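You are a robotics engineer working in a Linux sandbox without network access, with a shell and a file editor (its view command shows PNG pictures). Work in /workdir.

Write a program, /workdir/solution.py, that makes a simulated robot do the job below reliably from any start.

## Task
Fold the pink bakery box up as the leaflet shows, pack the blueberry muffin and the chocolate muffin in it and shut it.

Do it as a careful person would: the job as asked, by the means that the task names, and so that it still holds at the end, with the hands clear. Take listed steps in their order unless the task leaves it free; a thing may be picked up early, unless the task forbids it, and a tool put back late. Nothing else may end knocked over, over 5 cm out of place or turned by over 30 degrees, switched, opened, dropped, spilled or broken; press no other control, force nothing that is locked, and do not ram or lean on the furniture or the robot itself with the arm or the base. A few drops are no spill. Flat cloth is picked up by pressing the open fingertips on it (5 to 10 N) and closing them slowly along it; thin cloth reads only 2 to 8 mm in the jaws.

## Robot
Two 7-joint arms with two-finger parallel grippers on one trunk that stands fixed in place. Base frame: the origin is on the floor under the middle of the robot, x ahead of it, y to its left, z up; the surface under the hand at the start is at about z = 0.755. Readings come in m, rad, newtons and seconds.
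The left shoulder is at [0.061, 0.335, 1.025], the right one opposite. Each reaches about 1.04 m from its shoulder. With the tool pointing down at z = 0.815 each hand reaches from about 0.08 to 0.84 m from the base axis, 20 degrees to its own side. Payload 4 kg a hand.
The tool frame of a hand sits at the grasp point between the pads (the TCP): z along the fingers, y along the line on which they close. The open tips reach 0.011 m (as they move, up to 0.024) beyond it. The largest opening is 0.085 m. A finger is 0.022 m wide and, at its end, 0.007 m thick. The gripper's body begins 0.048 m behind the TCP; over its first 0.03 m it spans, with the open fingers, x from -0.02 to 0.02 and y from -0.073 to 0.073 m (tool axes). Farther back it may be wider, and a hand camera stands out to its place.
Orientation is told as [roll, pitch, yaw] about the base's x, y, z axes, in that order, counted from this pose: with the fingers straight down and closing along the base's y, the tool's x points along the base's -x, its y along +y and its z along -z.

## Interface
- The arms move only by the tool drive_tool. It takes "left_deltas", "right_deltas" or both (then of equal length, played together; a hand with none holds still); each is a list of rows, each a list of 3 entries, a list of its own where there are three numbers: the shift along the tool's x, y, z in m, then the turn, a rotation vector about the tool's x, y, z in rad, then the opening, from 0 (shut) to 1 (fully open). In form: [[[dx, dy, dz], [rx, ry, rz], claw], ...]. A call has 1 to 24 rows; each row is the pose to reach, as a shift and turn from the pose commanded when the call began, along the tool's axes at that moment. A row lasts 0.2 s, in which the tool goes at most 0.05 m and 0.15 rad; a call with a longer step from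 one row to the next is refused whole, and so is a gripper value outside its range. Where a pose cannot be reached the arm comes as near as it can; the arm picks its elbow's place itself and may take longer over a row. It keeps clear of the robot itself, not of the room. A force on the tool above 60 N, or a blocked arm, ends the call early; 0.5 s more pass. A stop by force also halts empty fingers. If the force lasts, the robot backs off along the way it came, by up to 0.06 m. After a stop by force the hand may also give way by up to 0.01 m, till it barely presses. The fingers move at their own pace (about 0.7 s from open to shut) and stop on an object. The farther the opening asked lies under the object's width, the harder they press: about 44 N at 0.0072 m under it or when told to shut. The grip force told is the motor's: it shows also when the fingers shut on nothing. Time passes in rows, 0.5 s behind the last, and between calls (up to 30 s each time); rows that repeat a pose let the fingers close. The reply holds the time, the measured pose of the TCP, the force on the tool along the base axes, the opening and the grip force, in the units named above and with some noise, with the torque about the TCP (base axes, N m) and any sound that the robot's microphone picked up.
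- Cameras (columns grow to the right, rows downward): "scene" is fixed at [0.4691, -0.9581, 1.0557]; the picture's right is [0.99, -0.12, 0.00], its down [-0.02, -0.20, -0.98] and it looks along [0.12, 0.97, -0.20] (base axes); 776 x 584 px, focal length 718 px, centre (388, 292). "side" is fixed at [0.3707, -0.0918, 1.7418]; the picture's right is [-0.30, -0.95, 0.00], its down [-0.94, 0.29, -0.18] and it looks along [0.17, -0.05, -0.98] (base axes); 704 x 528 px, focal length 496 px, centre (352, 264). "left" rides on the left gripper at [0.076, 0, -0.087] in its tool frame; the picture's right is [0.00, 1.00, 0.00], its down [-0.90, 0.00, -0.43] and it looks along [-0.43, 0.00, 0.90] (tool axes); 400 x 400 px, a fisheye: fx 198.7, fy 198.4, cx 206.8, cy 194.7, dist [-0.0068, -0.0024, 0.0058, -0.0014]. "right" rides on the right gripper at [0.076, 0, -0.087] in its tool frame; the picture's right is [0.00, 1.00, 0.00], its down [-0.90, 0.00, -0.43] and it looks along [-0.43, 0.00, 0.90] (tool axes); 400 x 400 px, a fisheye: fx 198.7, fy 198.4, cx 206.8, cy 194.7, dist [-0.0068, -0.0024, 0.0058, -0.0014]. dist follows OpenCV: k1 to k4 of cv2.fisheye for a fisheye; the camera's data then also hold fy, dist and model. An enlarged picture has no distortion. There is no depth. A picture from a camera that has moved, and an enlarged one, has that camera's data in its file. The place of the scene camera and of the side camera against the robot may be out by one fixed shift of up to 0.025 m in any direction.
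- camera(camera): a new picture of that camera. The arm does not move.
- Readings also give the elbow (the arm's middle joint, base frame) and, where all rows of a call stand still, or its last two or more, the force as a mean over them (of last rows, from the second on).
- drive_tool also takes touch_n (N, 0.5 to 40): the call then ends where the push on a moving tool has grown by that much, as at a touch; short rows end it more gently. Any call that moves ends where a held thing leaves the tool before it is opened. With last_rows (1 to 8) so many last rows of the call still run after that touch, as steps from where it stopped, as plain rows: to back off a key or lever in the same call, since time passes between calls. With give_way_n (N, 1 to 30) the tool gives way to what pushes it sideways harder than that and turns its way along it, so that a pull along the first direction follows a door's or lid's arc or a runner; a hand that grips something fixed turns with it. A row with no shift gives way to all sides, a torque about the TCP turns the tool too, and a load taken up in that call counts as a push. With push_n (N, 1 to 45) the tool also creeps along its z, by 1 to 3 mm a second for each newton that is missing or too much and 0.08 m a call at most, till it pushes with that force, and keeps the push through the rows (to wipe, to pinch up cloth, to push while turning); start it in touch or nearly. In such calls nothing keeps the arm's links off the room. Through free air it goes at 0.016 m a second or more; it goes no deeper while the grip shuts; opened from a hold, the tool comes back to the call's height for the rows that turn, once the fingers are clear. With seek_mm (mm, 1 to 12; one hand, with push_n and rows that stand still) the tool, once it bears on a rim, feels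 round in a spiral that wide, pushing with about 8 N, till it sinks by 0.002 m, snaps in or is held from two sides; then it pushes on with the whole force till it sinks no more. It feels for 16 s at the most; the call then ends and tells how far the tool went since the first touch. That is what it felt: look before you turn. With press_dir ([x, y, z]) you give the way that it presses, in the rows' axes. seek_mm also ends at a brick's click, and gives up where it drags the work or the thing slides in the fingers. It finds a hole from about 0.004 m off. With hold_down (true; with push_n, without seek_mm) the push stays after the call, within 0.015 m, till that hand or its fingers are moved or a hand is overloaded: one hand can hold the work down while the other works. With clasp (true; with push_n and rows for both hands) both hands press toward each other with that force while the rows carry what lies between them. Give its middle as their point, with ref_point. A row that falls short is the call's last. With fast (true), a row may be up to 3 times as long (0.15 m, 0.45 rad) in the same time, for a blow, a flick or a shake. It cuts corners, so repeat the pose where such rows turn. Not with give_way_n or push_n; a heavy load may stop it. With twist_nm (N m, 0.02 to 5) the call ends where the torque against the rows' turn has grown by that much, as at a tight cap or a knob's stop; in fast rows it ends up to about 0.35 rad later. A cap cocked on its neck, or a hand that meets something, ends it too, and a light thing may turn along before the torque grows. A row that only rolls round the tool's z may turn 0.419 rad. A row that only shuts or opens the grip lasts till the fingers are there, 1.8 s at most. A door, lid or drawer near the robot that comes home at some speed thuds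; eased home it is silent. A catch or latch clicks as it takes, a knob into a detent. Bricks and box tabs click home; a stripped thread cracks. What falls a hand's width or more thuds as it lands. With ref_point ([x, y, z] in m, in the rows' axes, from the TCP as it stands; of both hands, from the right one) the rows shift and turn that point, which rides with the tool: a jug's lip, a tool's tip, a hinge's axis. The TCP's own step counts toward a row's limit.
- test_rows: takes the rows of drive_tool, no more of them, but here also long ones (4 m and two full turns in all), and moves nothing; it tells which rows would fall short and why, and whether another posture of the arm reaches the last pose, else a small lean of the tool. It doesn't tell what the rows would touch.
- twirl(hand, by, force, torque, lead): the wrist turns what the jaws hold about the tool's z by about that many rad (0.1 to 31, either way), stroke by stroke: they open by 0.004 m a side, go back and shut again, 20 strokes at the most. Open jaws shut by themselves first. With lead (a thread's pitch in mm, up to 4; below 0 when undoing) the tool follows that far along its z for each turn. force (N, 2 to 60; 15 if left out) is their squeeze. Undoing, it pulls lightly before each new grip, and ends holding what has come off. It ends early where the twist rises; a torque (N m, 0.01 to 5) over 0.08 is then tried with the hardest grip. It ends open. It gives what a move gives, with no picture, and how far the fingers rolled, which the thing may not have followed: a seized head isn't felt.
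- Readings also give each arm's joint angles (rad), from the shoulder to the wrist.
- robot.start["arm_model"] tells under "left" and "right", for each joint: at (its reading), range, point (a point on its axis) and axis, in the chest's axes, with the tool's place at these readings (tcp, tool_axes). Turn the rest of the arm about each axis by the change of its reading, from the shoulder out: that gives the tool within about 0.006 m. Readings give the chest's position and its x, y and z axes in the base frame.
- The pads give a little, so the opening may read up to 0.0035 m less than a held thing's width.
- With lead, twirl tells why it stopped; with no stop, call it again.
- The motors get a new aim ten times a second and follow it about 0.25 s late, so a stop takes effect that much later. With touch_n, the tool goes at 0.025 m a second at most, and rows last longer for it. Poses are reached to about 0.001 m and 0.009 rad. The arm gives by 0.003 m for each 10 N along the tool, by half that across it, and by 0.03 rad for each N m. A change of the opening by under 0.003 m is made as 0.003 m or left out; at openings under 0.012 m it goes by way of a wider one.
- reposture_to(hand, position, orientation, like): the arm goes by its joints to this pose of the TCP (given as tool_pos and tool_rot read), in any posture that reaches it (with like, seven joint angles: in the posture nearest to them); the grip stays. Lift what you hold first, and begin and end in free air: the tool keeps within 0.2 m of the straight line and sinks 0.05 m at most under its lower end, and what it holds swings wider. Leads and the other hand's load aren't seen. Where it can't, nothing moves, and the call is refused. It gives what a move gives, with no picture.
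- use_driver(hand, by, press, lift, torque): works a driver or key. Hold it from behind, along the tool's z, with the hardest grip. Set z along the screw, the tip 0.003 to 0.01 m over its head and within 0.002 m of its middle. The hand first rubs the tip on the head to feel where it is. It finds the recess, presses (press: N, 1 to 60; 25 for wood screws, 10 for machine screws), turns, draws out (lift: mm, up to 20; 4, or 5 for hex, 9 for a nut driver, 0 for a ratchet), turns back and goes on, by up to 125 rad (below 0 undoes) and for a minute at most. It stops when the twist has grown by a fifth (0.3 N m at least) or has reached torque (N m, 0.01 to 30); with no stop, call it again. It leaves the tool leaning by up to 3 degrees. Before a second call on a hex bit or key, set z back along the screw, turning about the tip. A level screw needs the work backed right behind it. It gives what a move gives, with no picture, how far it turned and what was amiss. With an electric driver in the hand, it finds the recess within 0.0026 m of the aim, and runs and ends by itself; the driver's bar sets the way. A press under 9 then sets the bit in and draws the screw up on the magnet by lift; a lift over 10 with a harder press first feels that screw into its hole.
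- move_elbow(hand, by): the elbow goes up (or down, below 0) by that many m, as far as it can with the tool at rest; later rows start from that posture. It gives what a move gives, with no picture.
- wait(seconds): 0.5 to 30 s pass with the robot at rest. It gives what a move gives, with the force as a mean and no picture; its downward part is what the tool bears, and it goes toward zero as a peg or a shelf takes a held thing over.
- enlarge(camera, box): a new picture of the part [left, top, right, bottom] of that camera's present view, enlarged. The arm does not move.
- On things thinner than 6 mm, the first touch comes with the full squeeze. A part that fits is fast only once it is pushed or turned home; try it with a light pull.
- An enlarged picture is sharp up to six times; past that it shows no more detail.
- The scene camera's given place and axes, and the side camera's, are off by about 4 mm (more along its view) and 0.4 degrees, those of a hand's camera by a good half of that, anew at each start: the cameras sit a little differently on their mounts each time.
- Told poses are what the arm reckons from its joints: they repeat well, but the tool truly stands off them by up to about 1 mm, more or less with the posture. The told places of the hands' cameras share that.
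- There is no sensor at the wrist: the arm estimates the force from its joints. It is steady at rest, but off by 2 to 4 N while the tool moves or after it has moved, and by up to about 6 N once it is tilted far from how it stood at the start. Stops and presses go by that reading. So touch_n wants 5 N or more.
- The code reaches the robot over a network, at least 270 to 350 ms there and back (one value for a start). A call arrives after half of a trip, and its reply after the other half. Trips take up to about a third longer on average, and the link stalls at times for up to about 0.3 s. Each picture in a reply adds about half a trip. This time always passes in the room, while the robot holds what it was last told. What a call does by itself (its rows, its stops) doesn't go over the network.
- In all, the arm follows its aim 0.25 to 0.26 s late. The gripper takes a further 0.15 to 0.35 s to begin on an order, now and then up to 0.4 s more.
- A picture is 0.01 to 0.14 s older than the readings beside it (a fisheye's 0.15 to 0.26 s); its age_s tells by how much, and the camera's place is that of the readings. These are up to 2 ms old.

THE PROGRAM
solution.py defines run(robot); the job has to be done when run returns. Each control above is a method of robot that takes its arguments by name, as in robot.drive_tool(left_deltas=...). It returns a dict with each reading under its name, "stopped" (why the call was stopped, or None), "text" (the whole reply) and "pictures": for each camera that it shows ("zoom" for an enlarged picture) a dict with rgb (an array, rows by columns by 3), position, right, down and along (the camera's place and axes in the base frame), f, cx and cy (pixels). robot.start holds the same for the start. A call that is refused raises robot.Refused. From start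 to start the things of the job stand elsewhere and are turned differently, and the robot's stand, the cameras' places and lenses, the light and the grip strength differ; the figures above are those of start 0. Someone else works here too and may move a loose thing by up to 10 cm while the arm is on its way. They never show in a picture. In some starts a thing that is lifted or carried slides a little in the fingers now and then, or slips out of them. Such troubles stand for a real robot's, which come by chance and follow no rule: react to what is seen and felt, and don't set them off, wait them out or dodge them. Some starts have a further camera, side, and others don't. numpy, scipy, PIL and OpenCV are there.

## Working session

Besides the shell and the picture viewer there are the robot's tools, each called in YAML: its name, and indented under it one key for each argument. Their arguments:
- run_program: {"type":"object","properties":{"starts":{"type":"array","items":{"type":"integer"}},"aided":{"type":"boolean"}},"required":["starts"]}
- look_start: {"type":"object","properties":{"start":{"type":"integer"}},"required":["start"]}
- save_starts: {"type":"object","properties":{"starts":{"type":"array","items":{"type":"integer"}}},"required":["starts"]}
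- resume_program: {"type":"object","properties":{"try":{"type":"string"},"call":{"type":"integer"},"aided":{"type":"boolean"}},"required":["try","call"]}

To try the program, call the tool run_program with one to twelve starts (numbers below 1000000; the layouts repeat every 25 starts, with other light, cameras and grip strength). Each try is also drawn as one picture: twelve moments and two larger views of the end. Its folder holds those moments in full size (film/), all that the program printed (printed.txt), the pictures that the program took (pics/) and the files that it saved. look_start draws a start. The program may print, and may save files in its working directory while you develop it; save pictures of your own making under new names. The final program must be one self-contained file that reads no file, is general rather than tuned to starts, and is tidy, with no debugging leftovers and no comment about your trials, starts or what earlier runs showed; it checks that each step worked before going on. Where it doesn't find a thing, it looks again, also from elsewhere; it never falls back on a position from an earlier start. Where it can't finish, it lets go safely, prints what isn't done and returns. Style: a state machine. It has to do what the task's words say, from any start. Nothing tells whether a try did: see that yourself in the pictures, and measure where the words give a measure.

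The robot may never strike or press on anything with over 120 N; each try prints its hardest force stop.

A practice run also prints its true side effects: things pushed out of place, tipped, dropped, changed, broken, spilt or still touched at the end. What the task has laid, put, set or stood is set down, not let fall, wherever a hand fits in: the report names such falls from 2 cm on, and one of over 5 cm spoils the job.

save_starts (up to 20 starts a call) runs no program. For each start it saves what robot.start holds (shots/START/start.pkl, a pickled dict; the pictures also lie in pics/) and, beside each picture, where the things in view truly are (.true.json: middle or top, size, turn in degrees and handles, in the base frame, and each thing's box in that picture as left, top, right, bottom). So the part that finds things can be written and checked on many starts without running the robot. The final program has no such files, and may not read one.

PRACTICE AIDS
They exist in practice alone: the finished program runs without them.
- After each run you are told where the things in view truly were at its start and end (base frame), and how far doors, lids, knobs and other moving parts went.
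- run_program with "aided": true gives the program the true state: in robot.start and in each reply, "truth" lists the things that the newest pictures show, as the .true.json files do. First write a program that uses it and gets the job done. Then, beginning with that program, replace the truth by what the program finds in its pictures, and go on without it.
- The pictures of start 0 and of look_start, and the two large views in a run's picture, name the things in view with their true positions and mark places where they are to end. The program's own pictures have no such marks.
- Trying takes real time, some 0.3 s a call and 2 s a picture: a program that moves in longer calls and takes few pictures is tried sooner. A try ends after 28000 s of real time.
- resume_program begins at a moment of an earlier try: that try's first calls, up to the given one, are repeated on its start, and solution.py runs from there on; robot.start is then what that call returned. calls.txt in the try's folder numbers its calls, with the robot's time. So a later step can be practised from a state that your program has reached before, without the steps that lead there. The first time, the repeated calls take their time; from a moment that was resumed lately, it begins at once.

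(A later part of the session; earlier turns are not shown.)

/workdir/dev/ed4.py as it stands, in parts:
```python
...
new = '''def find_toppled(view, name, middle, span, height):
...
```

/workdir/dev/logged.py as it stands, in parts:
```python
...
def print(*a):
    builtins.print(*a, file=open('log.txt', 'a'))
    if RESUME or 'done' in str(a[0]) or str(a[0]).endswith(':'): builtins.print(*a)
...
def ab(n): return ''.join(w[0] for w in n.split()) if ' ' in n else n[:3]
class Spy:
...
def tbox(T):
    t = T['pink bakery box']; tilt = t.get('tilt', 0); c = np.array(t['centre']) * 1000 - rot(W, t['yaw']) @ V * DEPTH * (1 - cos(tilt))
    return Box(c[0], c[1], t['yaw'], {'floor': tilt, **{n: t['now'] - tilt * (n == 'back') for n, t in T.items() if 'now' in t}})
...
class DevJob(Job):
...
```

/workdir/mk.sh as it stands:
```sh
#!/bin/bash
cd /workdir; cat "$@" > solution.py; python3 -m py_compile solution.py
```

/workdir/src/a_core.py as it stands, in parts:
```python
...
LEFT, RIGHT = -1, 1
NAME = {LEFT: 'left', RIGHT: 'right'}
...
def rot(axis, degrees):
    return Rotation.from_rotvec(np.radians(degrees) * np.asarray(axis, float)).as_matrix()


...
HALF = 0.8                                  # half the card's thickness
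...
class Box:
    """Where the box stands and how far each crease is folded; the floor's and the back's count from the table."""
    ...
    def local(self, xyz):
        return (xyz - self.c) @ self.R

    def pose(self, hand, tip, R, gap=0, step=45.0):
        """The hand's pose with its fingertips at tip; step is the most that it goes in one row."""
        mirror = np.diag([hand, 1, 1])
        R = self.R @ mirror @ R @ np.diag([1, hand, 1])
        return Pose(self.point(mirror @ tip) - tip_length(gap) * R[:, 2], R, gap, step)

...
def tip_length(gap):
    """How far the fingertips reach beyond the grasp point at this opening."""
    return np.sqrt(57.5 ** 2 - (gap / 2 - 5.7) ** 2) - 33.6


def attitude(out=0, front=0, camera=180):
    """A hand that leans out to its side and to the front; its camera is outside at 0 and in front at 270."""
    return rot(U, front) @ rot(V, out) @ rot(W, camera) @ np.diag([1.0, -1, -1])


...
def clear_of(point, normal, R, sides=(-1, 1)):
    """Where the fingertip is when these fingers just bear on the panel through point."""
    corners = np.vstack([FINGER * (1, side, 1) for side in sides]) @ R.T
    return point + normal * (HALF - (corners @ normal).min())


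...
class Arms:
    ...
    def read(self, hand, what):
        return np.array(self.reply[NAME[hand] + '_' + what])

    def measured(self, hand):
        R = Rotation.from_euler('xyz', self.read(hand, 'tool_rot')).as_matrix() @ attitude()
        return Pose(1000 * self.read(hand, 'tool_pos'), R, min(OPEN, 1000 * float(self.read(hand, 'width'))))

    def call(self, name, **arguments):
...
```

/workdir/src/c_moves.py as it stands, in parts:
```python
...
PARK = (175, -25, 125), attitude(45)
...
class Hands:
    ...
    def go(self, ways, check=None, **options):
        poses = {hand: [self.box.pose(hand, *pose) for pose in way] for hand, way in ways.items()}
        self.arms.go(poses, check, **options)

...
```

View /workdir/pics/seq302.png

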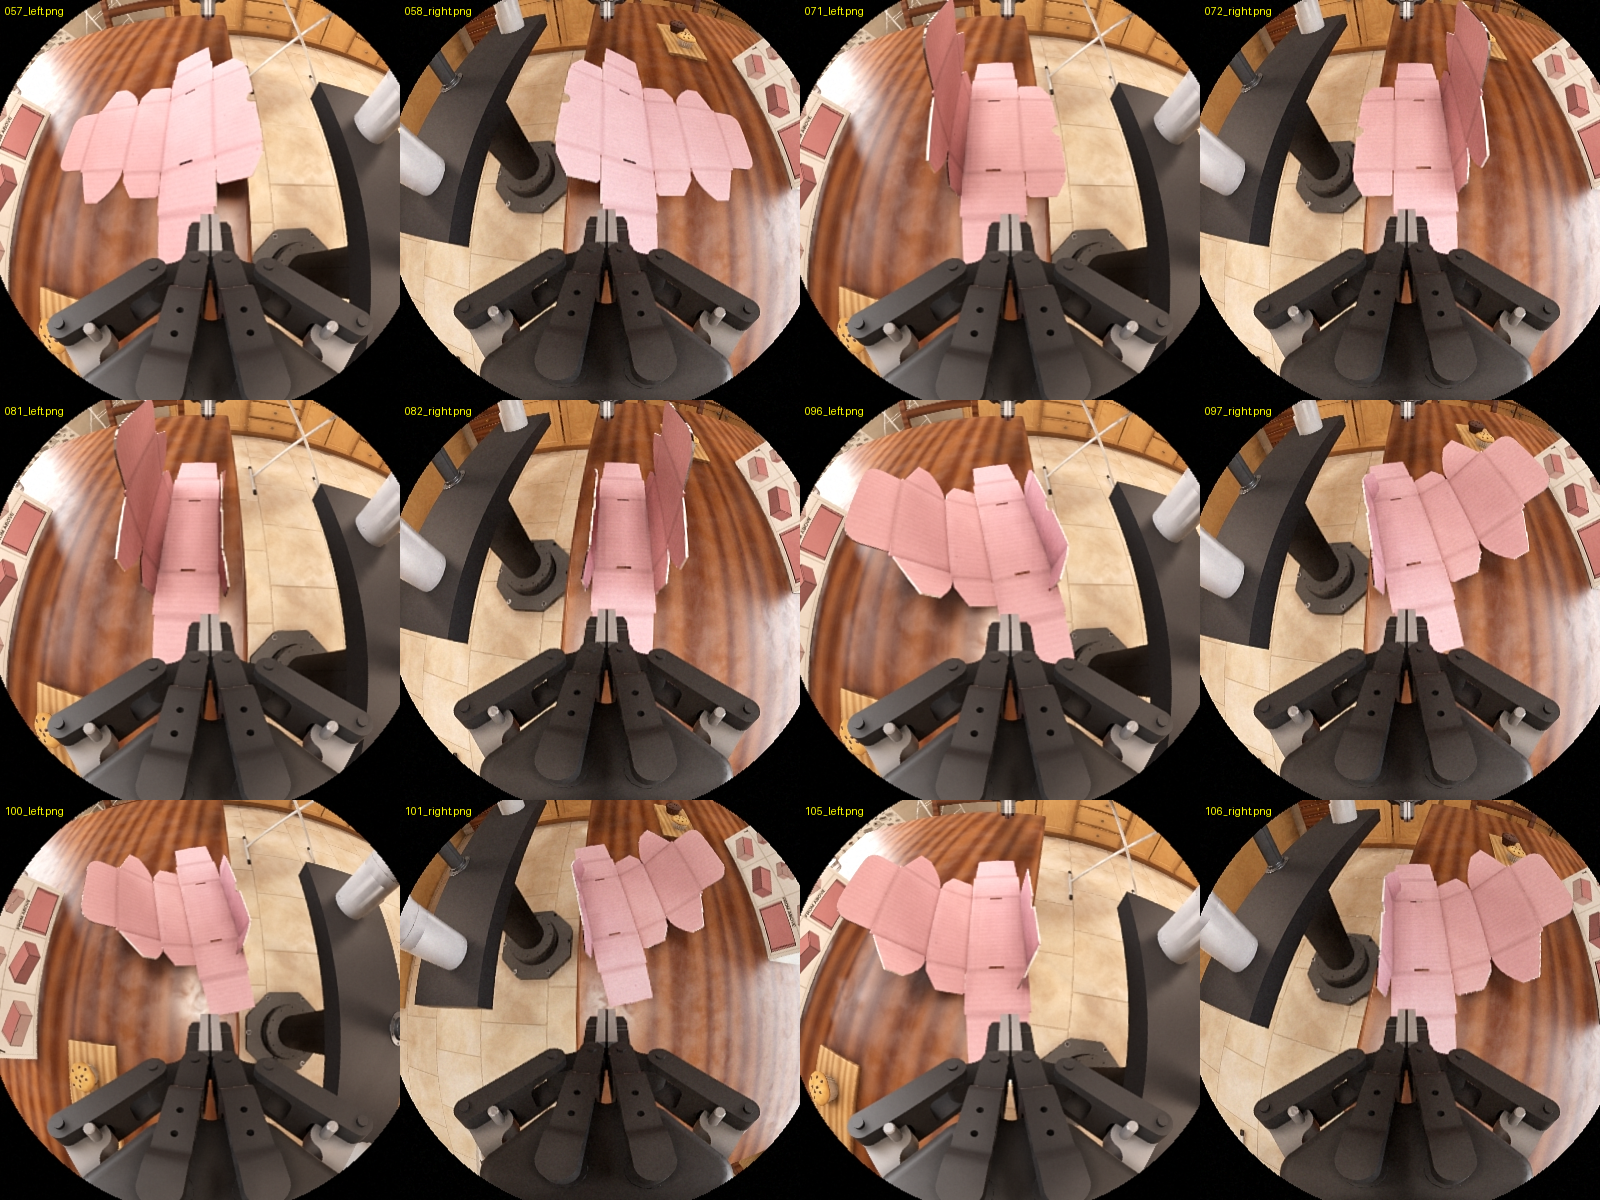

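View /workdir/pics/packed_080.png

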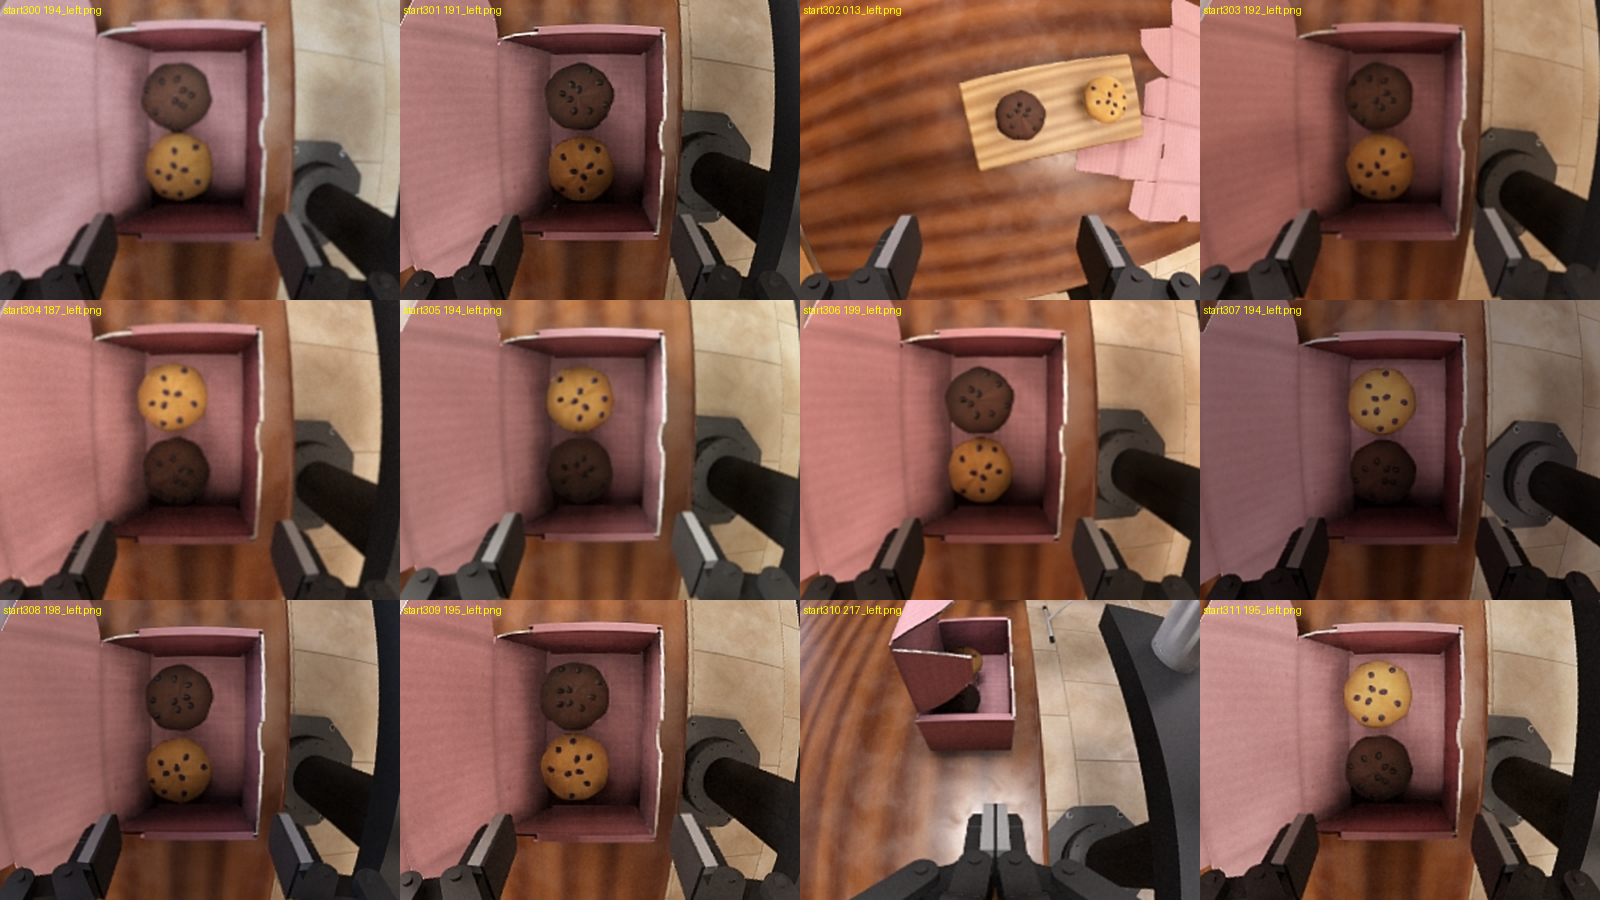

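```bash
cd /workdir && python3 - <<'E'
from PIL import Image
a=[Image.open('runs/080_start302/film/'+f).convert('RGB') for f in ('08_171s.png','09_208s.png')]
im=Image.new('RGB',(a[0].width*2,a[0].height))
for i,x in enumerate(a): im.paste(x,(i*x.width,0))
im.save('pics/f302.png'); print(im.size)
E
sed -n 1,450p src/b_eyes.py | grep -n "def \|^class " ; grep -n "class Eyes" -A150 src/b_eyes.py
```

```text
(1280, 400)
10:def sample(image, pixels):
17:def unit(vectors):
21:def table_grid(xs, ys, height=0):
25:class View:
28:    def __init__(self, picture, pose, mount):
48:    def eye(self):
51:    def project(self, points):
59:    def at(self, points):
64:    def contrast(self, pixels, normals):
70:def best_peak(steps, profile, merit, reach):
79:def rim_points():
95:def panel_map():
107:def stacked_frames(box):
112:def card_ahead(frames, eye, points):
122:class Edges:
125:    def __init__(self, box, view):
150:    def place(self, frames):
154:    def measure(self, frames, reach):
173:def refine(boxes, views, loose=(), reaches=(6, 4, 3, 2, 2), mounts=None):
181:    def unpack(values):
190:        def across(values):
207:def support(box, views):
217:def evidence(box, views):
222:def agreement(box, views):
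228:def locked(box):
237:def settle(box, views, creases):
239:    def fit(box, reaches):
246:        def merit(angle):
252:def relocate(box, views):
269:def find_blank(views):
285:def find_table_edge(views, box):
307:class Plan:
310:    def __init__(self, view, middle, span, height):
323:    def mean(self, image, part):
326:    def sharpness(self, outline):
333:    def peak(self, score):
339:def find_muffin(view, name, middle, span, height):
359:def toppled_shape(sight, heading):
371:def find_toppled(view, name, middle, span, height):
387:def cross_check(views, name, middle, span):
397:class Eyes:
400:    def __init__(self, arms):
404:    def view(self, hand):
408:    def find_blank(self):
418:    def track(self, box, expected):
424:        def likeliest(boxes):
433:    def calibrate(self, blank, views, before):
442:    def lid_flush(self, box):
397:class Eyes:
398-    """Follows the box with the hands' cameras, and learns from the flat blank how these sit on their mounts."""
399-
400-    def __init__(self, arms):
401-        self.arms, self.mounts = arms, {hand: np.zeros(6) for hand in NAME}
402-        self.blanks, self.groups, self.views = [], [], []
403-
404-    def view(self, hand):
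405-        picture = self.arms.call('camera', camera=NAME[hand])['pictures'][NAME[hand]]
406-        return View(picture, self.arms.measured(hand), self.mounts[hand])
407-
408-    def find_blank(self):
409-        """The flat blank, and the table's edge in front of it."""
410-        views = [self.view(hand) for hand in NAME]
411-        box, = refine([find_blank(views)], [views])
412-        edge = find_table_edge(views, box)
413-        if agreement(box, views) < 0.5 or edge is None:
414-            raise Trouble("the blank or the table's edge is not in sight")
415-        self.blanks, self.groups = [box], [views]
416-        return box, edge
417-
418-    def track(self, box, expected):
419-        """Finds the box again after a move that should have set these creases; None where it is not in sight."""
420-        views = self.views = [self.view(hand) for hand in NAME]
421-        creases = [name for name in PANELS if name in expected and 'top' not in name]
422-        guesses = [box.folded(expected), box][:2 if expected else 1]
423-
424-        def likeliest(boxes):
425-            return max(boxes, key=lambda each: evidence(each, views) + 5 * (each is boxes[0]))
426-        found = likeliest([settle(guess, views, creases) for guess in guesses])
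427-        if agreement(found, views) < 0.6:
428-            found = likeliest([found] + [settle(relocate(guess, views), views, creases) for guess in guesses])
429-        if agreement(found, views) < 0.5:
430-            return None
431-        return found if any(found.folds.values()) else self.calibrate(found, views, box)
432-
433-    def calibrate(self, blank, views, before):
434-        if before is self.blanks[-1] and np.linalg.norm(blank.c - before.c) < 8 and abs(blank.yaw - before.yaw) < 2:
435-            self.groups[-1] += views
436-        else:
437-            self.blanks.append(blank)
438-            self.groups.append(views)
439-        self.blanks = refine(self.blanks, self.groups, (), (4, 3, 2, 2), self.mounts)
440-        return self.blanks[-1]
441-
442-    def lid_flush(self, box):
443-        """Whether the last views show the dark slit on the lid's far side, which a lid that stands proud hides."""
444-        for hand, view in zip(NAME, self.views):
445-            across = table_grid(-hand * np.arange(56, 78, 0.5), np.arange(-34, -10, 3.0), WALL - TABLE)
446-            light = view.at(box.point(across))[0][..., 0].mean(1)
447-            banks = np.minimum(np.maximum.accumulate(light), np.maximum.accumulate(light[::-1])[::-1])
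448-            if np.max(banks - light) > 0.2:
449-                return True
450-        return False
```

View /workdir/pics/f302.png

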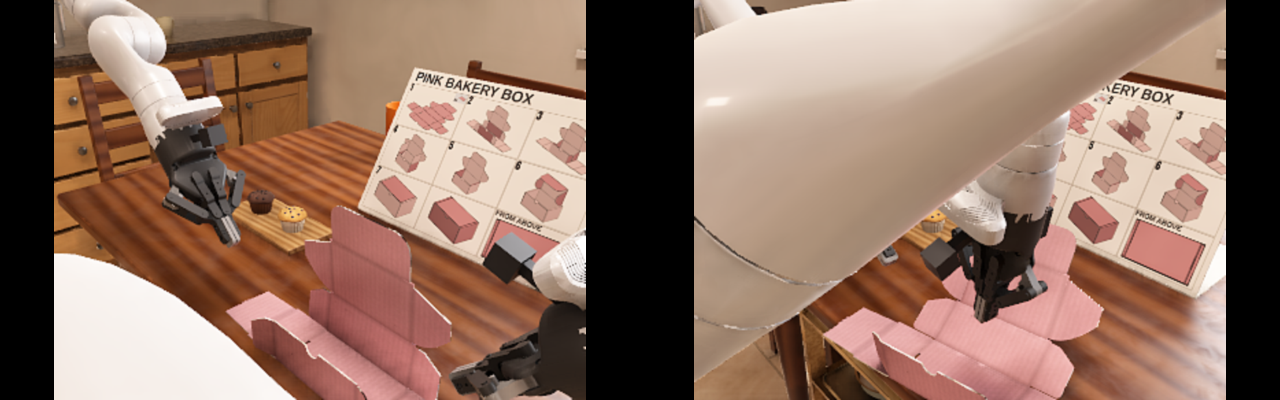

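```bash
cd /workdir && cat > dev/x14.py <<'E'
def fresh_job(robot):
    global RESUME
    RESUME = True; j = DevJob(Spy(robot)); A = j.arms
    tips = {h: A.aim[h].p + tip_length(0) * A.aim[h].R[:, 2] for h in NAME}; d = tips[RIGHT] - tips[LEFT]
    yaw = np.degrees(np.arctan2(d[1], d[0])); c = (tips[RIGHT] + tips[LEFT]) / 2 + rot(W, yaw) @ (25 * V)
    j.hands.box = Box(c[0], c[1], yaw); A.aim = {h: j.hands.box.pose(h, *PARK) for h in NAME}
    return j
def reporter(j, names):
    A, H = j.arms, j.hands
    def rep(tag, cams=('scene',)):
        s = A.robot; s.fresh = {}; F = [A.read(h, 'contact_force') for h in NAME]; J = [A.read(h, 'joint angles') for h in NAME]
        for c in cams: A.call('camera', camera=c)
        b = tbox(s.T)
        print(tag, 'box', H.box.local(b.c)[:2], round(b.yaw - H.box.yaw, 1), *[f"{ab(n)}={b.folds[n]:.1f}" + '?' * (n not in s.fresh) for n in names], 'F', *F, 'J', *J)
    return rep
def run(robot):
    j = fresh_job(robot); H, A, hand = j.hands, j.arms, LEFT
    rep = reporter(j, ('floor', 'back', 'lid', 'tuck', 'front', 'left wing', 'right wing', 'left front ear', 'left back ear')); rep('start', ('left', 'right'))
    R, hold = attitude(55, 0, 90), attitude(12, 0, 270)
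    press = clear_of(np.array([0, -14, HALF]), W, hold)
    H.go({-hand: [(press + (20, 0, 100), hold)], hand: [((155, -20, 100), R)]}); rep('100', ('scene', 'left', 'side'))
    for w in (75, 50, 30, 12):
        H.go({-hand: [(press + (20 * (w - 12) / 88, 0, w), hold, 0, 25)]}); rep(w, ('scene', 'left'))
    H.go({-hand: [(press - 10 * W, hold, 0, 6)], hand: [((150, 0, 28), R)]}); rep('down', ('scene', 'left'))
E
./mk.sh src/*.py dev/logged.py dev/x14.py
```

```text
(no output)
```

resume_program:
  try: "080_start302"
  call: 62
  aided: true

```text
start 302: the program ran to its end; ended at 189 s after 21 calls; force stops 0; side effects: muffin box is still touched; picture: runs/081_start302/film.png
truly, at the start (base frame, m): pink bakery box middle [0.542, -0.097, 0.756], turned -108.0 degrees; blueberry muffin middle [0.65, 0.066, 0.789], turned 179.0 degrees; pink bakery box inside top [0.546, -0.099, 0.757], turned -108.0 degrees; chocolate muffin middle [0.651, 0.165, 0.788], turned -141.0 degrees; pink bakery box left inner wall middle [0.596, 0.067, 0.756], turned to -0.1 degrees (shut 90.0, open 0.0); muffin board middle [0.65, 0.115, 0.762], turned -1.0 degrees; pink bakery box left wall top middle [0.585, 0.036, 0.756], turned to -0.1 degrees (shut 90.0, open 0.0); pink bakery box left front ear middle [0.502, 0.013, 0.756], turned to -0.0 degrees (shut 90.0, open 0.0); pink bakery box left outer wall middle [0.575, 0.004, 0.756], turned to 0.0 degrees (shut 90.0, open 0.0); pink bakery box left back ear middle [0.639, -0.032, 0.756], turned to 0.0 degrees (shut 90.0, open 0.0); pink bakery box right front ear middle [0.444, -0.162, 0.756], turned to -0.0 degrees (shut 90.0, open 0.0); pink bakery box right wall top middle [0.498, -0.231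, 0.756], turned to 0.0 degrees (shut 90.0, open 0.0); pink bakery box front wall middle [0.472, -0.074, 0.756], turned to -0.0 degrees (shut 90.0, open 0.0); pink bakery box right inner wall middle [0.488, -0.262, 0.756], turned to 0.0 degrees (shut 90.0, open 0.0); pink bakery box right outer wall middle [0.509, -0.199, 0.756], turned to -0.0 degrees (shut 90.0, open 0.0); pink bakery box right back ear middle [0.582, -0.207, 0.756], turned to -0.0 degrees (shut 90.0, open 0.0)
truly, at the end (base frame, m): pink bakery box middle [0.465, -0.261, 0.756], turned -90.0 degrees; blueberry muffin middle [0.65, 0.065, 0.787], turned 179.0 degrees; pink bakery box inside top [0.469, -0.261, 0.757], turned -90.0 degrees; chocolate muffin middle [0.651, 0.165, 0.787], turned -141.0 degrees; pink bakery box front wall middle [0.42, -0.261, 0.787], turned to 88.5 degrees (shut 90.0, open 0.0); pink bakery box left inner wall middle [0.465, -0.088, 0.756], turned to -0.0 degrees (shut 90.0, open 0.0); pink bakery box left wall top middle [0.465, -0.121, 0.756], turned to 0.0 degrees (shut 90.0, open 0.0); pink bakery box back wall middle [0.511, -0.261, 0.787], turned to 83.8 degrees (shut 90.0, open 0.0); pink bakery box left outer wall middle [0.465, -0.154, 0.756], turned to 0.1 degrees (shut 90.0, open 0.0); pink bakery box left front ear middle [0.416, -0.169, 0.785], turned to -12.8 degrees (shut 90.0, open 0.0); pink bakery box right front ear middle [0.416, -0.353, 0.785], turned to -12.8 degrees (shut 90.0, open 0.0); pink bakery box left back ear middle [0.512, -0.169, 0.785], turned to -0.6 degrees (shut 90.0, open 0.0); pink bakery box lid middle [0.512, -0.261, 0.86], turned to 10.1 degrees (shut 90.0, open 0.0); pink bakery box right outer wall middle [0.464, -0.368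, 0.756], turned to 0.0 degrees (shut 90.0, open 0.0); pink bakery box right back ear middle [0.511, -0.353, 0.785], turned to -0.6 degrees (shut 90.0, open 0.0); pink bakery box left lid wing middle [0.512, -0.171, 0.86], turned to 0.1 degrees (shut 90.0, open 0.0)
truly, parts that move: pink bakery box left inner wall turns from 90 (shut) to 0 (open) degrees: -0.1 at the start, -0.1 to -0 on the way, -0 at the end; pink bakery box left wall top turns from 90 (shut) to 0 (open) degrees: -0.1 at the start, -0.1 to -0 on the way, 0 at the end; pink bakery box left front ear turns from 90 (shut) to 0 (open) degrees: -0 at the start, -28 to -0 on the way, -12.8 at the end; pink bakery box left outer wall turns from 90 (shut) to 0 (open) degrees: 0 at the start, 0 to 0.5 on the way, 0.1 at the end; pink bakery box left back ear turns from 90 (shut) to 0 (open) degrees: 0 at the start, -14.4 to 0.1 on the way, -0.6 at the end; pink bakery box right front ear turns from 90 (shut) to 0 (open) degrees: -0 at the start, -28 to 0.1 on the way, -12.8 at the end; pink bakery box right wall top turns from 90 (shut) to 0 (open) degrees: 0 at the start, -0.2 to 0.3 on the way, 0.2 at the end; pink bakery box front wall turns from 90 (shut) to 0 (open) degrees: -0 at the start, -0 to 150.6 on the way, 88.5 at the end
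start box [-1.   3.1] -1.7 flo=0.0? bac=0.0? lid=0.0? tuc=0.0? fro=0.0? lw=0.1 rw=1.4 lfe=-12.8 lbe=-0.6 F [ 1.5 -1.1  0. ] [-0.1 -1.6  1.2] J [-0.3  1.  -1.2  1.9  0.9  0.3  0.2] [-1.3  1.1 -1.1  1.5  0.2  1.3  1.8]
100 box [-1.   3.1] -1.7 flo=0.0? bac=84.0 lid=10.1 tuc=0.6 fro=88.5 lw=0.1 rw=1.4 lfe=-12.8 lbe=-0.6? F [ 1.3 -2.2 -0.7] [ 0.  -2.4  0.1] J [-0.2  1.1 -1.1  2.   0.3  0.  -0.6] [-0.9  0.9 -1.4  1.9  0.8  1.   2.4]
75 box [-1.   3.1] -1.7 flo=0.0? bac=83.9 lid=10.1 tuc=0.6 fro=88.5 lw=0.1 rw=1.4 lfe=-12.8 lbe=-0.6? F [ 1.1 -2.3 -0.7] [-2.2 -2.7  1. ] J [-0.2  1.1 -1.1  2.   0.3  0.  -0.6] [-0.8  0.9 -1.3  2.   0.8  1.   2.3]
50 box [-1.   3.1] -1.7 flo=0.0? bac=83.8 lid=10.1 tuc=0.6 fro=88.5 lw=0.1 rw=1.4 lfe=-12.8 lbe=-0.6? F [ 1.1 -2.3 -0.7] [ 0.1 -0.9  1.1] J [-0.2  1.1 -1.1  2.   0.3  0.  -0.6] [-0.8  1.  -1.3  2.   0.9  0.9  2.3]
30 box [-1.   3.1] -1.7 flo=0.0? bac=83.8 lid=10.1 tuc=0.6? fro=88.5 lw=0.1 rw=1.4 lfe=-12.8 lbe=-0.6 F [ 1.1 -2.3 -1.1] [ 0.  -1.5  1.3] J [-0.2  1.1 -1.1  2.   0.3  0.  -0.6] [-0.7  1.  -1.2  2.   1.   0.9  2.2]
12 box [-1.   3.1] -1.7 flo=0.0? bac=83.8 lid=10.1 tuc=0.6? fro=88.5 lw=0.1 rw=1.4? lfe=-12.8 lbe=-0.6 F [ 0.9 -2.3 -1.2] [-1.1 -1.2  1.3] J [-0.2  1.1 -1.1  2.   0.3  0.  -0.6] [-0.7  1.  -1.2  2.   1.   0.8  2.2]
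down box [-1.   3.1] -1.7 flo=0.0? bac=83.8 lid=10.1 tuc=0.6? fro=88.5 lw=0.1 rw=1.4? lfe=-12.8 lbe=-0.6 F [ 1.7 -2.5  0.4] [-4.8 -4.4 22.1] J [-0.2  1.3 -1.   1.9  0.3 -0.  -0.5] [-0.7  1.  -1.1  2.   1.   0.8  2.2]
```

```bash
cd /workdir && cat > dev/x15.py <<'E'
def run(robot):
    global RESUME
    RESUME = True; j = DevJob(Spy(robot)); A = j.arms; s = A.robot
    for c in ('scene', 'left', 'right', 'side'): A.call('camera', camera=c)
    b = tbox(s.T); print('true', b.x, b.y, b.yaw, {ab(k): round(v) for k, v in b.folds.items() if v})
    for h in NAME:
        p = A.measured(h); print(h, 'tip', b.local(p.p + tip_length(0) * p.R[:, 2]), 'z', b.R.T @ p.R[:, 2] * 100, 'x', b.R.T @ p.R[:, 0] * 100, A.read(h, 'contact_force'), A.read(h, 'joint angles'))
    print(robot.start['text'][-700:])
E
./mk.sh src/*.py dev/logged.py dev/x15.py
```

```text
(no output)
```

resume_program:
  try: "080_start302"
  call: 63
  aided: true

```text
start 302: the program ran to its end; ended at 180 s after 4 calls; force stops 0; side effects: muffin box is still touched; picture: runs/082_start302/film.png
truly, at the start (base frame, m): pink bakery box middle [0.542, -0.097, 0.756], turned -108.0 degrees; blueberry muffin middle [0.65, 0.066, 0.789], turned 179.0 degrees; pink bakery box inside top [0.546, -0.099, 0.757], turned -108.0 degrees; chocolate muffin middle [0.651, 0.165, 0.788], turned -141.0 degrees; pink bakery box left inner wall middle [0.596, 0.067, 0.756], turned to -0.1 degrees (shut 90.0, open 0.0); muffin board middle [0.65, 0.115, 0.762], turned -1.0 degrees; pink bakery box left wall top middle [0.585, 0.036, 0.756], turned to -0.1 degrees (shut 90.0, open 0.0); pink bakery box left front ear middle [0.502, 0.013, 0.756], turned to -0.0 degrees (shut 90.0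, open 0.0); pink bakery box left outer wall middle [0.575, 0.004, 0.756], turned to 0.0 degrees (shut 90.0, open 0.0); pink bakery box left back ear middle [0.639, -0.032, 0.756], turned to 0.0 degrees (shut 90.0, open 0.0); pink bakery box right front ear middle [0.444, -0.162, 0.756], turned to -0.0 degrees (shut 90.0, open 0.0); pink bakery box right wall top middle [0.498, -0.231, 0.756], turned to 0.0 degrees (shut 90.0, open 0.0); pink bakery box front wall middle [0.472, -0.074, 0.756], turned to -0.0 degrees (shut 90.0, open 0.0); pink bakery box right inner wall middle [0.488, -0.262, 0.756], turned to 0.0 degrees (shut 90.0, open 0.0); pink bakery box right outer wall middle [0.509, -0.199, 0.756], turned to -0.0 degrees (shut 90.0, open 0.0); pink bakery box right back ear middle [0.582, -0.207, 0.756], turned to -0.0 degrees (shut 90.0, open 0.0)
truly, at the end (base frame, m): pink bakery box middle [0.437, -0.239, 0.756], turned -92.0 degrees; blueberry muffin middle [0.65, 0.065, 0.787], turned 179.0 degrees; pink bakery box inside top [0.441, -0.239, 0.757], turned -92.0 degrees; chocolate muffin middle [0.651, 0.165, 0.787], turned -141.0 degrees; pink bakery box left wall top middle [0.442, -0.099, 0.756], turned to 0.0 degrees (shut 90.0, open 0.0); pink bakery box left inner wall middle [0.443, -0.067, 0.757], turned to -0.0 degrees (shut 90.0, open 0.0); pink bakery box left outer wall middle [0.441, -0.132, 0.756], turned to 0.4 degrees (shut 90.0, open 0.0); pink bakery box back wall middle [0.51, -0.242, 0.766], turned to 18.7 degrees (shut 90.0, open 0.0); pink bakery box front wall middle [0.392, -0.238, 0.787], turned to 88.5 degrees (shut 90.0, open 0.0); pink bakery box left back ear middle [0.511, -0.15, 0.765], turned to 0.1 degrees (shut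 90.0, open 0.0); pink bakery box right outer wall middle [0.433, -0.346, 0.756], turned to 0.4 degrees (shut 90.0, open 0.0); pink bakery box right back ear middle [0.504, -0.334, 0.765], turned to 0.1 degrees (shut 90.0, open 0.0); pink bakery box left front ear middle [0.392, -0.146, 0.785], turned to -12.8 degrees (shut 90.0, open 0.0); pink bakery box right front ear middle [0.385, -0.329, 0.785], turned to -12.8 degrees (shut 90.0, open 0.0); pink bakery box lid middle [0.553, -0.244, 0.816], turned to 51.9 degrees (shut 90.0, open 0.0); pink bakery box left lid wing middle [0.556, -0.153, 0.816], turned to 0.1 degrees (shut 90.0, open 0.0)
truly, parts that move: pink bakery box left inner wall turns from 90 (shut) to 0 (open) degrees: -0.1 at the start, -0.1 to -0 on the way, -0 at the end; pink bakery box left wall top turns from 90 (shut) to 0 (open) degrees: -0.1 at the start, -0.1 to 0 on the way, 0 at the end; pink bakery box left front ear turns from 90 (shut) to 0 (open) degrees: -0 at the start, -12.8 to -0 on the way, -12.8 at the end; pink bakery box left outer wall turns from 90 (shut) to 0 (open) degrees: 0 at the start, 0 to 0.4 on the way, 0.4 at the end; pink bakery box left back ear turns from 90 (shut) to 0 (open) degrees: 0 at the start, -0.6 to 0.1 on the way, 0.1 at the end; pink bakery box right front ear turns from 90 (shut) to 0 (open) degrees: -0 at the start, -12.8 to -0 on the way, -12.8 at the end; pink bakery box right wall top turns from 90 (shut) to 0 (open) degrees: 0 at the start, 0 to 0.2 on the way, 0.2 at the end; pink bakery box front wall turns from 90 (shut) to 0 (open) degrees: -0 at the start, -0 to 88.6 on the way, 88.5 at the end
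true 437.0 -239.0 -92.0 {'fro': 88, 'bac': 19, 'lid': 52, 'lfe': -13, 'lbe': 0, 'lw': 0, 'lo': 0, 'rfe': -13, 'rbe': 0, 'ro': 0}
-1 tip [-128.7   23.4   28.3] z [ 81.9   2.4 -57.4] x [ -2.9 100.    0. ] [ 1.6 -0.9  0.3] [-0.2  1.3 -1.   1.9  0.3  0.1 -0.4]
1 tip [21.3 14.3  1.8] z [-20.7  -0.3 -97.8] x [   3.  -100.    -0.3] [-4.9 -4.8 24.8] [-0.7  1.  -1.1  2.   1.   0.8  2.2]
dth: 0.0
left_grasp_force: 16.5
left_joint angles: [-0.222, 1.302, -1.028, 1.854, 0.337, 0.058, -0.443]
left_elbow: [0.4519, 0.4268, 1.142]
right_tool_pos: [0.4505, -0.2657, 0.7799]
right_tool_rot: [0.209, -0.003, -0.005]
right_contact_force: [-4.9, -4.8, 24.8]
right_ft_torque: [0.08, -0.06, -0.07]
right_width: 0.0
right_grasp_force: 12.4
right_joint angles: [-0.691, 1.005, -1.119, 2.019, 1.031, 0.791, 2.155]
right_elbow: [0.3258, -0.5623, 1.2551]
left joints allow a turn about the tool's z of: [4.538, -4.189]
right joints allow a turn about the tool's z of: [6.283, -1.047]
chest position: [-0.0004, 0.0003, 1.0249]
chest axes: [[1.0, 0.0, 0.0004], [0.0, 1.0, -0.0001], [-0.0004, 0.0001, 1.0]]
```

```bash
cd /workdir && sed -i '/^def run/,$d' dev/x14.py && cp dev/x14.py dev/base14.py && cat >> dev/x14.py <<'E'
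def run(robot):
    j = fresh_job(robot); H, A, hand = j.hands, j.arms, LEFT
    H.box = Box(464.6, -261, -90.3)
    rep = reporter(j, ('back', 'lid', 'tuck', 'right wing')); rep('start', ('scene', 'left', 'right'))
    R, hold = attitude(55, 0, 90), attitude(12, 0, 270)
    press = clear_of(np.array([0, -14, HALF]), W, hold)
    ways = {-hand: [(press + (20, 0, 100), hold), (press + 12 * W, hold, 0, 25), (press - 10 * W, hold, 0, 6)], hand: [((155, -20, 100), R), ((150, 0, 28), R)]}
    rows = A.rows({h: [H.box.pose(h, *p) for p in way] for h, way in ways.items()})
    print(len(rows[LEFT]))
    for i in range(0, len(rows[LEFT]), 2):
        A.go({h: [p._replace(step=100) for p in r[i:i + 2]] for h, r in rows.items()})
        p = A.measured(RIGHT); rep(f'{i + 2} {H.box.local(p.p + tip_length(0) * p.R[:, 2])}', ('scene', 'left'))
E
./mk.sh src/*.py dev/logged.py dev/x14.py
```

```text
(no output)
```

resume_program:
  try: "080_start302"
  call: 62
  aided: true

```text
start 302: the program ran to its end; ended at 196 s after 33 calls; force stops 0; side effects: muffin box is still touched; muffin box back is still touched; picture: runs/083_start302/film.png
truly, at the start (base frame, m): pink bakery box middle [0.542, -0.097, 0.756], turned -108.0 degrees; blueberry muffin middle [0.65, 0.066, 0.789], turned 179.0 degrees; pink bakery box inside top [0.546, -0.099, 0.757], turned -108.0 degrees; chocolate muffin middle [0.651, 0.165, 0.788], turned -141.0 degrees; pink bakery box left inner wall middle [0.596, 0.067, 0.756], turned to -0.1 degrees (shut 90.0, open 0.0); muffin board middle [0.65, 0.115, 0.762], turned -1.0 degrees; pink bakery box left wall top middle [0.585, 0.036, 0.756], turned to -0.1 degrees (shut 90.0, open 0.0); pink bakery box left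 front ear middle [0.502, 0.013, 0.756], turned to -0.0 degrees (shut 90.0, open 0.0); pink bakery box left outer wall middle [0.575, 0.004, 0.756], turned to 0.0 degrees (shut 90.0, open 0.0); pink bakery box left back ear middle [0.639, -0.032, 0.756], turned to 0.0 degrees (shut 90.0, open 0.0); pink bakery box right front ear middle [0.444, -0.162, 0.756], turned to -0.0 degrees (shut 90.0, open 0.0); pink bakery box right wall top middle [0.498, -0.231, 0.756], turned to 0.0 degrees (shut 90.0, open 0.0); pink bakery box front wall middle [0.472, -0.074, 0.756], turned to -0.0 degrees (shut 90.0, open 0.0); pink bakery box right inner wall middle [0.488, -0.262, 0.756], turned to 0.0 degrees (shut 90.0, open 0.0); pink bakery box right outer wall middle [0.509, -0.199, 0.756], turned to -0.0 degrees (shut 90.0, open 0.0); pink bakery box right back ear middle [0.582, -0.207, 0.756], turned to -0.0 degrees (shut 90.0, open 0.0)
truly, at the end (base frame, m): pink bakery box middle [0.41, -0.227, 0.765], turned -109.0 degrees; blueberry muffin middle [0.65, 0.065, 0.787], turned 179.0 degrees; pink bakery box inside top [0.413, -0.228, 0.766], turned -109.0 degrees; chocolate muffin middle [0.651, 0.165, 0.787], turned -141.0 degrees; pink bakery box left wall top middle [0.455, -0.094, 0.766], turned to -0.8 degrees (shut 90.0, open 0.0); pink bakery box back wall middle [0.479, -0.251, 0.756], turned to 12.6 degrees (shut 90.0, open 0.0); pink bakery box left inner wall middle [0.466, -0.063, 0.765], turned to -0.9 degrees (shut 90.0, open 0.0); pink bakery box left outer wall middle [0.444, -0.125, 0.766], turned to 0.3 degrees (shut 90.0, open 0.0); pink bakery box left front ear middle [0.402, -0.127, 0.804], turned to -11.2 degrees (shut 90.0, open 0.0); pink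 bakery box right back ear middle [0.447, -0.337, 0.756], turned to 0.2 degrees (shut 90.0, open 0.0); pink bakery box lid middle [0.539, -0.271, 0.783], turned to 39.3 degrees (shut 90.0, open 0.0); pink bakery box left back ear middle [0.507, -0.163, 0.756], turned to 0.1 degrees (shut 90.0, open 0.0); pink bakery box front wall middle [0.376, -0.215, 0.805], turned to 89.9 degrees (shut 90.0, open 0.0); pink bakery box right outer wall middle [0.375, -0.328, 0.766], turned to 0.4 degrees (shut 90.0, open 0.0); pink bakery box right lid wing middle [0.51, -0.356, 0.783], turned to 1.4 degrees (shut 90.0, open 0.0); pink bakery box right front ear middle [0.342, -0.3, 0.804], turned to -11.2 degrees (shut 90.0, open 0.0)
truly, parts that move: pink bakery box left inner wall turns from 90 (shut) to 0 (open) degrees: -0.1 at the start, -1.3 to -0 on the way, -0.9 at the end; pink bakery box left wall top turns from 90 (shut) to 0 (open) degrees: -0.1 at the start, -1.5 to 0 on the way, -0.8 at the end; pink bakery box left front ear turns from 90 (shut) to 0 (open) degrees: -0 at the start, -23.9 to -0 on the way, -11.2 at the end; pink bakery box left outer wall turns from 90 (shut) to 0 (open) degrees: 0 at the start, 0 to 0.4 on the way, 0.3 at the end; pink bakery box left back ear turns from 90 (shut) to 0 (open) degrees: 0 at the start, -0.6 to 0.1 on the way, 0.1 at the end; pink bakery box right front ear turns from 90 (shut) to 0 (open) degrees: -0 at the start, -23.9 to -0 on the way, -11.2 at the end; pink bakery box right wall top turns from 90 (shut) to 0 (open) degrees: 0 at the start, 0 to 0.2 on the way, 0.2 at the end; pink bakery box front wall turns from 90 (shut) to 0 (open) degrees: -0 at the start, -0 to 157.3 on the way, 89.9 at the end
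start box [-0.   0.4] 0.3 bac=0.0? lid=0.0? tuc=0.0? rw=1.4 F [ 1.5 -1.1  0. ] [-0.1 -1.6  1.2] J [-0.3  1.  -1.2  1.9  0.9  0.3  0.2] [-1.3  1.1 -1.1  1.5  0.2  1.3  1.8]
20
2 [150.4 -20.  121.2] box [-0.   0.4] 0.3 bac=0.0? lid=0.0? tuc=0.0? rw=1.4 F [ 0.  -1.3  0.4] [-0.6 -2.6 -0.2] J [-0.2  1.  -1.2  1.9  0.8  0.3  0.1] [-1.3  1.1 -1.2  1.6  0.3  1.2  2. ]
4 [124.6 -18.9 116.7] box [-0.   0.4] 0.3 bac=0.0? lid=0.0? tuc=0.6 rw=1.4 F [ 1.4 -1.9  0.4] [-1.6 -2.9  1.4] J [-0.2  1.  -1.1  1.9  0.7  0.2 -0.1] [-1.2  1.  -1.3  1.7  0.4  1.1  2.1]
6 [ 97.6 -17.5 113.3] box [-0.   0.4] 0.3 bac=0.0? lid=10.1 tuc=0.6 rw=1.4 F [ 1.3 -2.  -0.5] [-0.5 -3.4  0.7] J [-0.2  1.  -1.1  1.9  0.6  0.2 -0.2] [-1.2  1.  -1.3  1.8  0.5  1.   2.1]
8 [ 71.7 -16.2 109.8] box [-0.   0.4] 0.3 bac=84.0 lid=10.1 tuc=0.6 rw=1.4 F [ 1.1 -1.1 -0.1] [-0.1 -2.7  0.1] J [-0.2  1.1 -1.1  1.9  0.5  0.1 -0.3] [-1.1  0.9 -1.3  1.9  0.6  1.   2.2]
10 [ 45.6 -15.2 106.4] box [-0.   0.4] 0.3 bac=84.0 lid=10.1 tuc=0.6 rw=1.4 F [ 1.2 -3.  -0.7] [-2.4 -2.   1.5] J [-0.3  1.1 -1.1  1.9  0.4  0.1 -0.4] [-1.   0.9 -1.3  1.9  0.7  1.   2.3]
12 [ 19.7 -13.5 103.1] box [-0.   0.4] 0.3 bac=84.0 lid=10.1 tuc=0.6 rw=1.4 F [ 0.9 -3.4  0. ] [-0.3 -0.9  0.2] J [-0.3  1.1 -1.1  1.9  0.3  0.1 -0.5] [-0.8  0.9 -1.3  1.9  0.8  1.   2.3]
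14 [ 10.4 -13.5  61. ] box [-9.   4.4] -0.7 bac=36.1 lid=74.9 tuc=8.1 rw=1.4 F [ 0.6 -0.4 -0.5] [ 0.9 -3.2  7.6] J [-0.2  1.2 -1.1  1.9  0.3  0.1 -0.5] [-0.8  0.9 -1.3  2.   0.9  0.9  2.3]
16 [ 3.8 -9.9 25.7] box [-34.7 -56.8] -18.7 bac=29.3 lid=41.0 tuc=8.1? rw=1.4 F [ 1.  -1.4  0.7] [  1.1 -11.6  26.4] J [-0.2  1.3 -1.   1.9  0.3  0.1 -0.4] [-0.7  1.  -1.2  2.   1.   0.8  2.2]
18 [  0.1 -14.6   3.9] box [-34.8 -56.1] -18.7 bac=2.6 lid=39.3 tuc=8.1? rw=1.4 F [ 1.2 -1.6  1. ] [-1.3 -0.8  1.9] J [-0.2  1.3 -1.   1.9  0.3  0.1 -0.4] [-0.7  1.  -1.1  2.   1.   0.8  2.2]
20 [ -0.1 -14.1   2.3] box [-34.1 -55.8] -18.7 bac=-0.3 lid=39.3 tuc=8.1? rw=1.4 F [ 1.2 -1.7  0.9] [-4.5 -3.1 24.1] J [-0.2  1.3 -1.   1.9  0.3  0.1 -0.4] [-0.7  1.  -1.1  2.   1.   0.8  2.2]
```

```bash
cd /workdir && ls runs/083_start302/pics | grep png | tr '\n' ' '; python3 - <<'E'
from PIL import Image
import glob
fs=sorted(glob.glob('runs/083_start302/pics/*scene.png'))[-5:-3]+sorted(glob.glob('runs/083_start302/pics/*left.png'))[-5:-3]
im=Image.new('RGB',(1552,984))
for i,f in enumerate(fs):
    a=Image.open(f).convert('RGB'); im.paste(a,(776*(i%2),584*(i//2)))
im.save('pics/f302.png'); print(fs)
E
grep -h " fold_back " runs/0[5-7]*/log.txt | grep -o "bac=.*" | awk '{print}' | sed 's/lbe.*//' | sort | uniq -c | sort -k2 | head -60
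```

```text
084_right.png 085_scene.png 086_left.png 087_right.png 089_scene.png 090_left.png 092_scene.png 093_left.png 095_scene.png 096_left.png 098_scene.png 099_left.png 101_scene.png 102_left.png 104_scene.png 105_left.png 107_scene.png 108_left.png 110_scene.png 111_left.png 113_scene.png 114_left.png 116_scene.png 117_left.png ['runs/083_start302/pics/104_scene.png', 'runs/083_start302/pics/107_scene.png', 'runs/083_start302/pics/105_left.png', 'runs/083_start302/pics/108_left.png']
      4 bac=84 
      1 bac=84 lid=2 
      1 bac=84 lid=6 
      1 bac=84 lid=8 
      1 bac=84 tuc=-2 
      7 bac=85 
      1 bac=85 lid=-2 
      1 bac=85 lid=-3 
      1 bac=85 lid=4 
      2 bac=85 lid=5 
      2 bac=85 lid=6 
      2 bac=85 lid=7 
      3 bac=86 
      6 bac=86 lid=-2 
      3 bac=86 lid=-3 
      1 bac=86 lid=-4 
      2 bac=86 lid=2 
      1 bac=86 lid=2 tuc=2 
      2 bac=86 lid=3 
      3 bac=86 lid=4 
      4 bac=86 lid=5 
      6 bac=86 lid=6 
      1 bac=86 lid=7 
      1 bac=86 tuc=-2 
      1 bac=87 lid=2 
      1 bac=87 lid=3 
      2 bac=87 lid=4 
      2 bac=87 lid=5 
```

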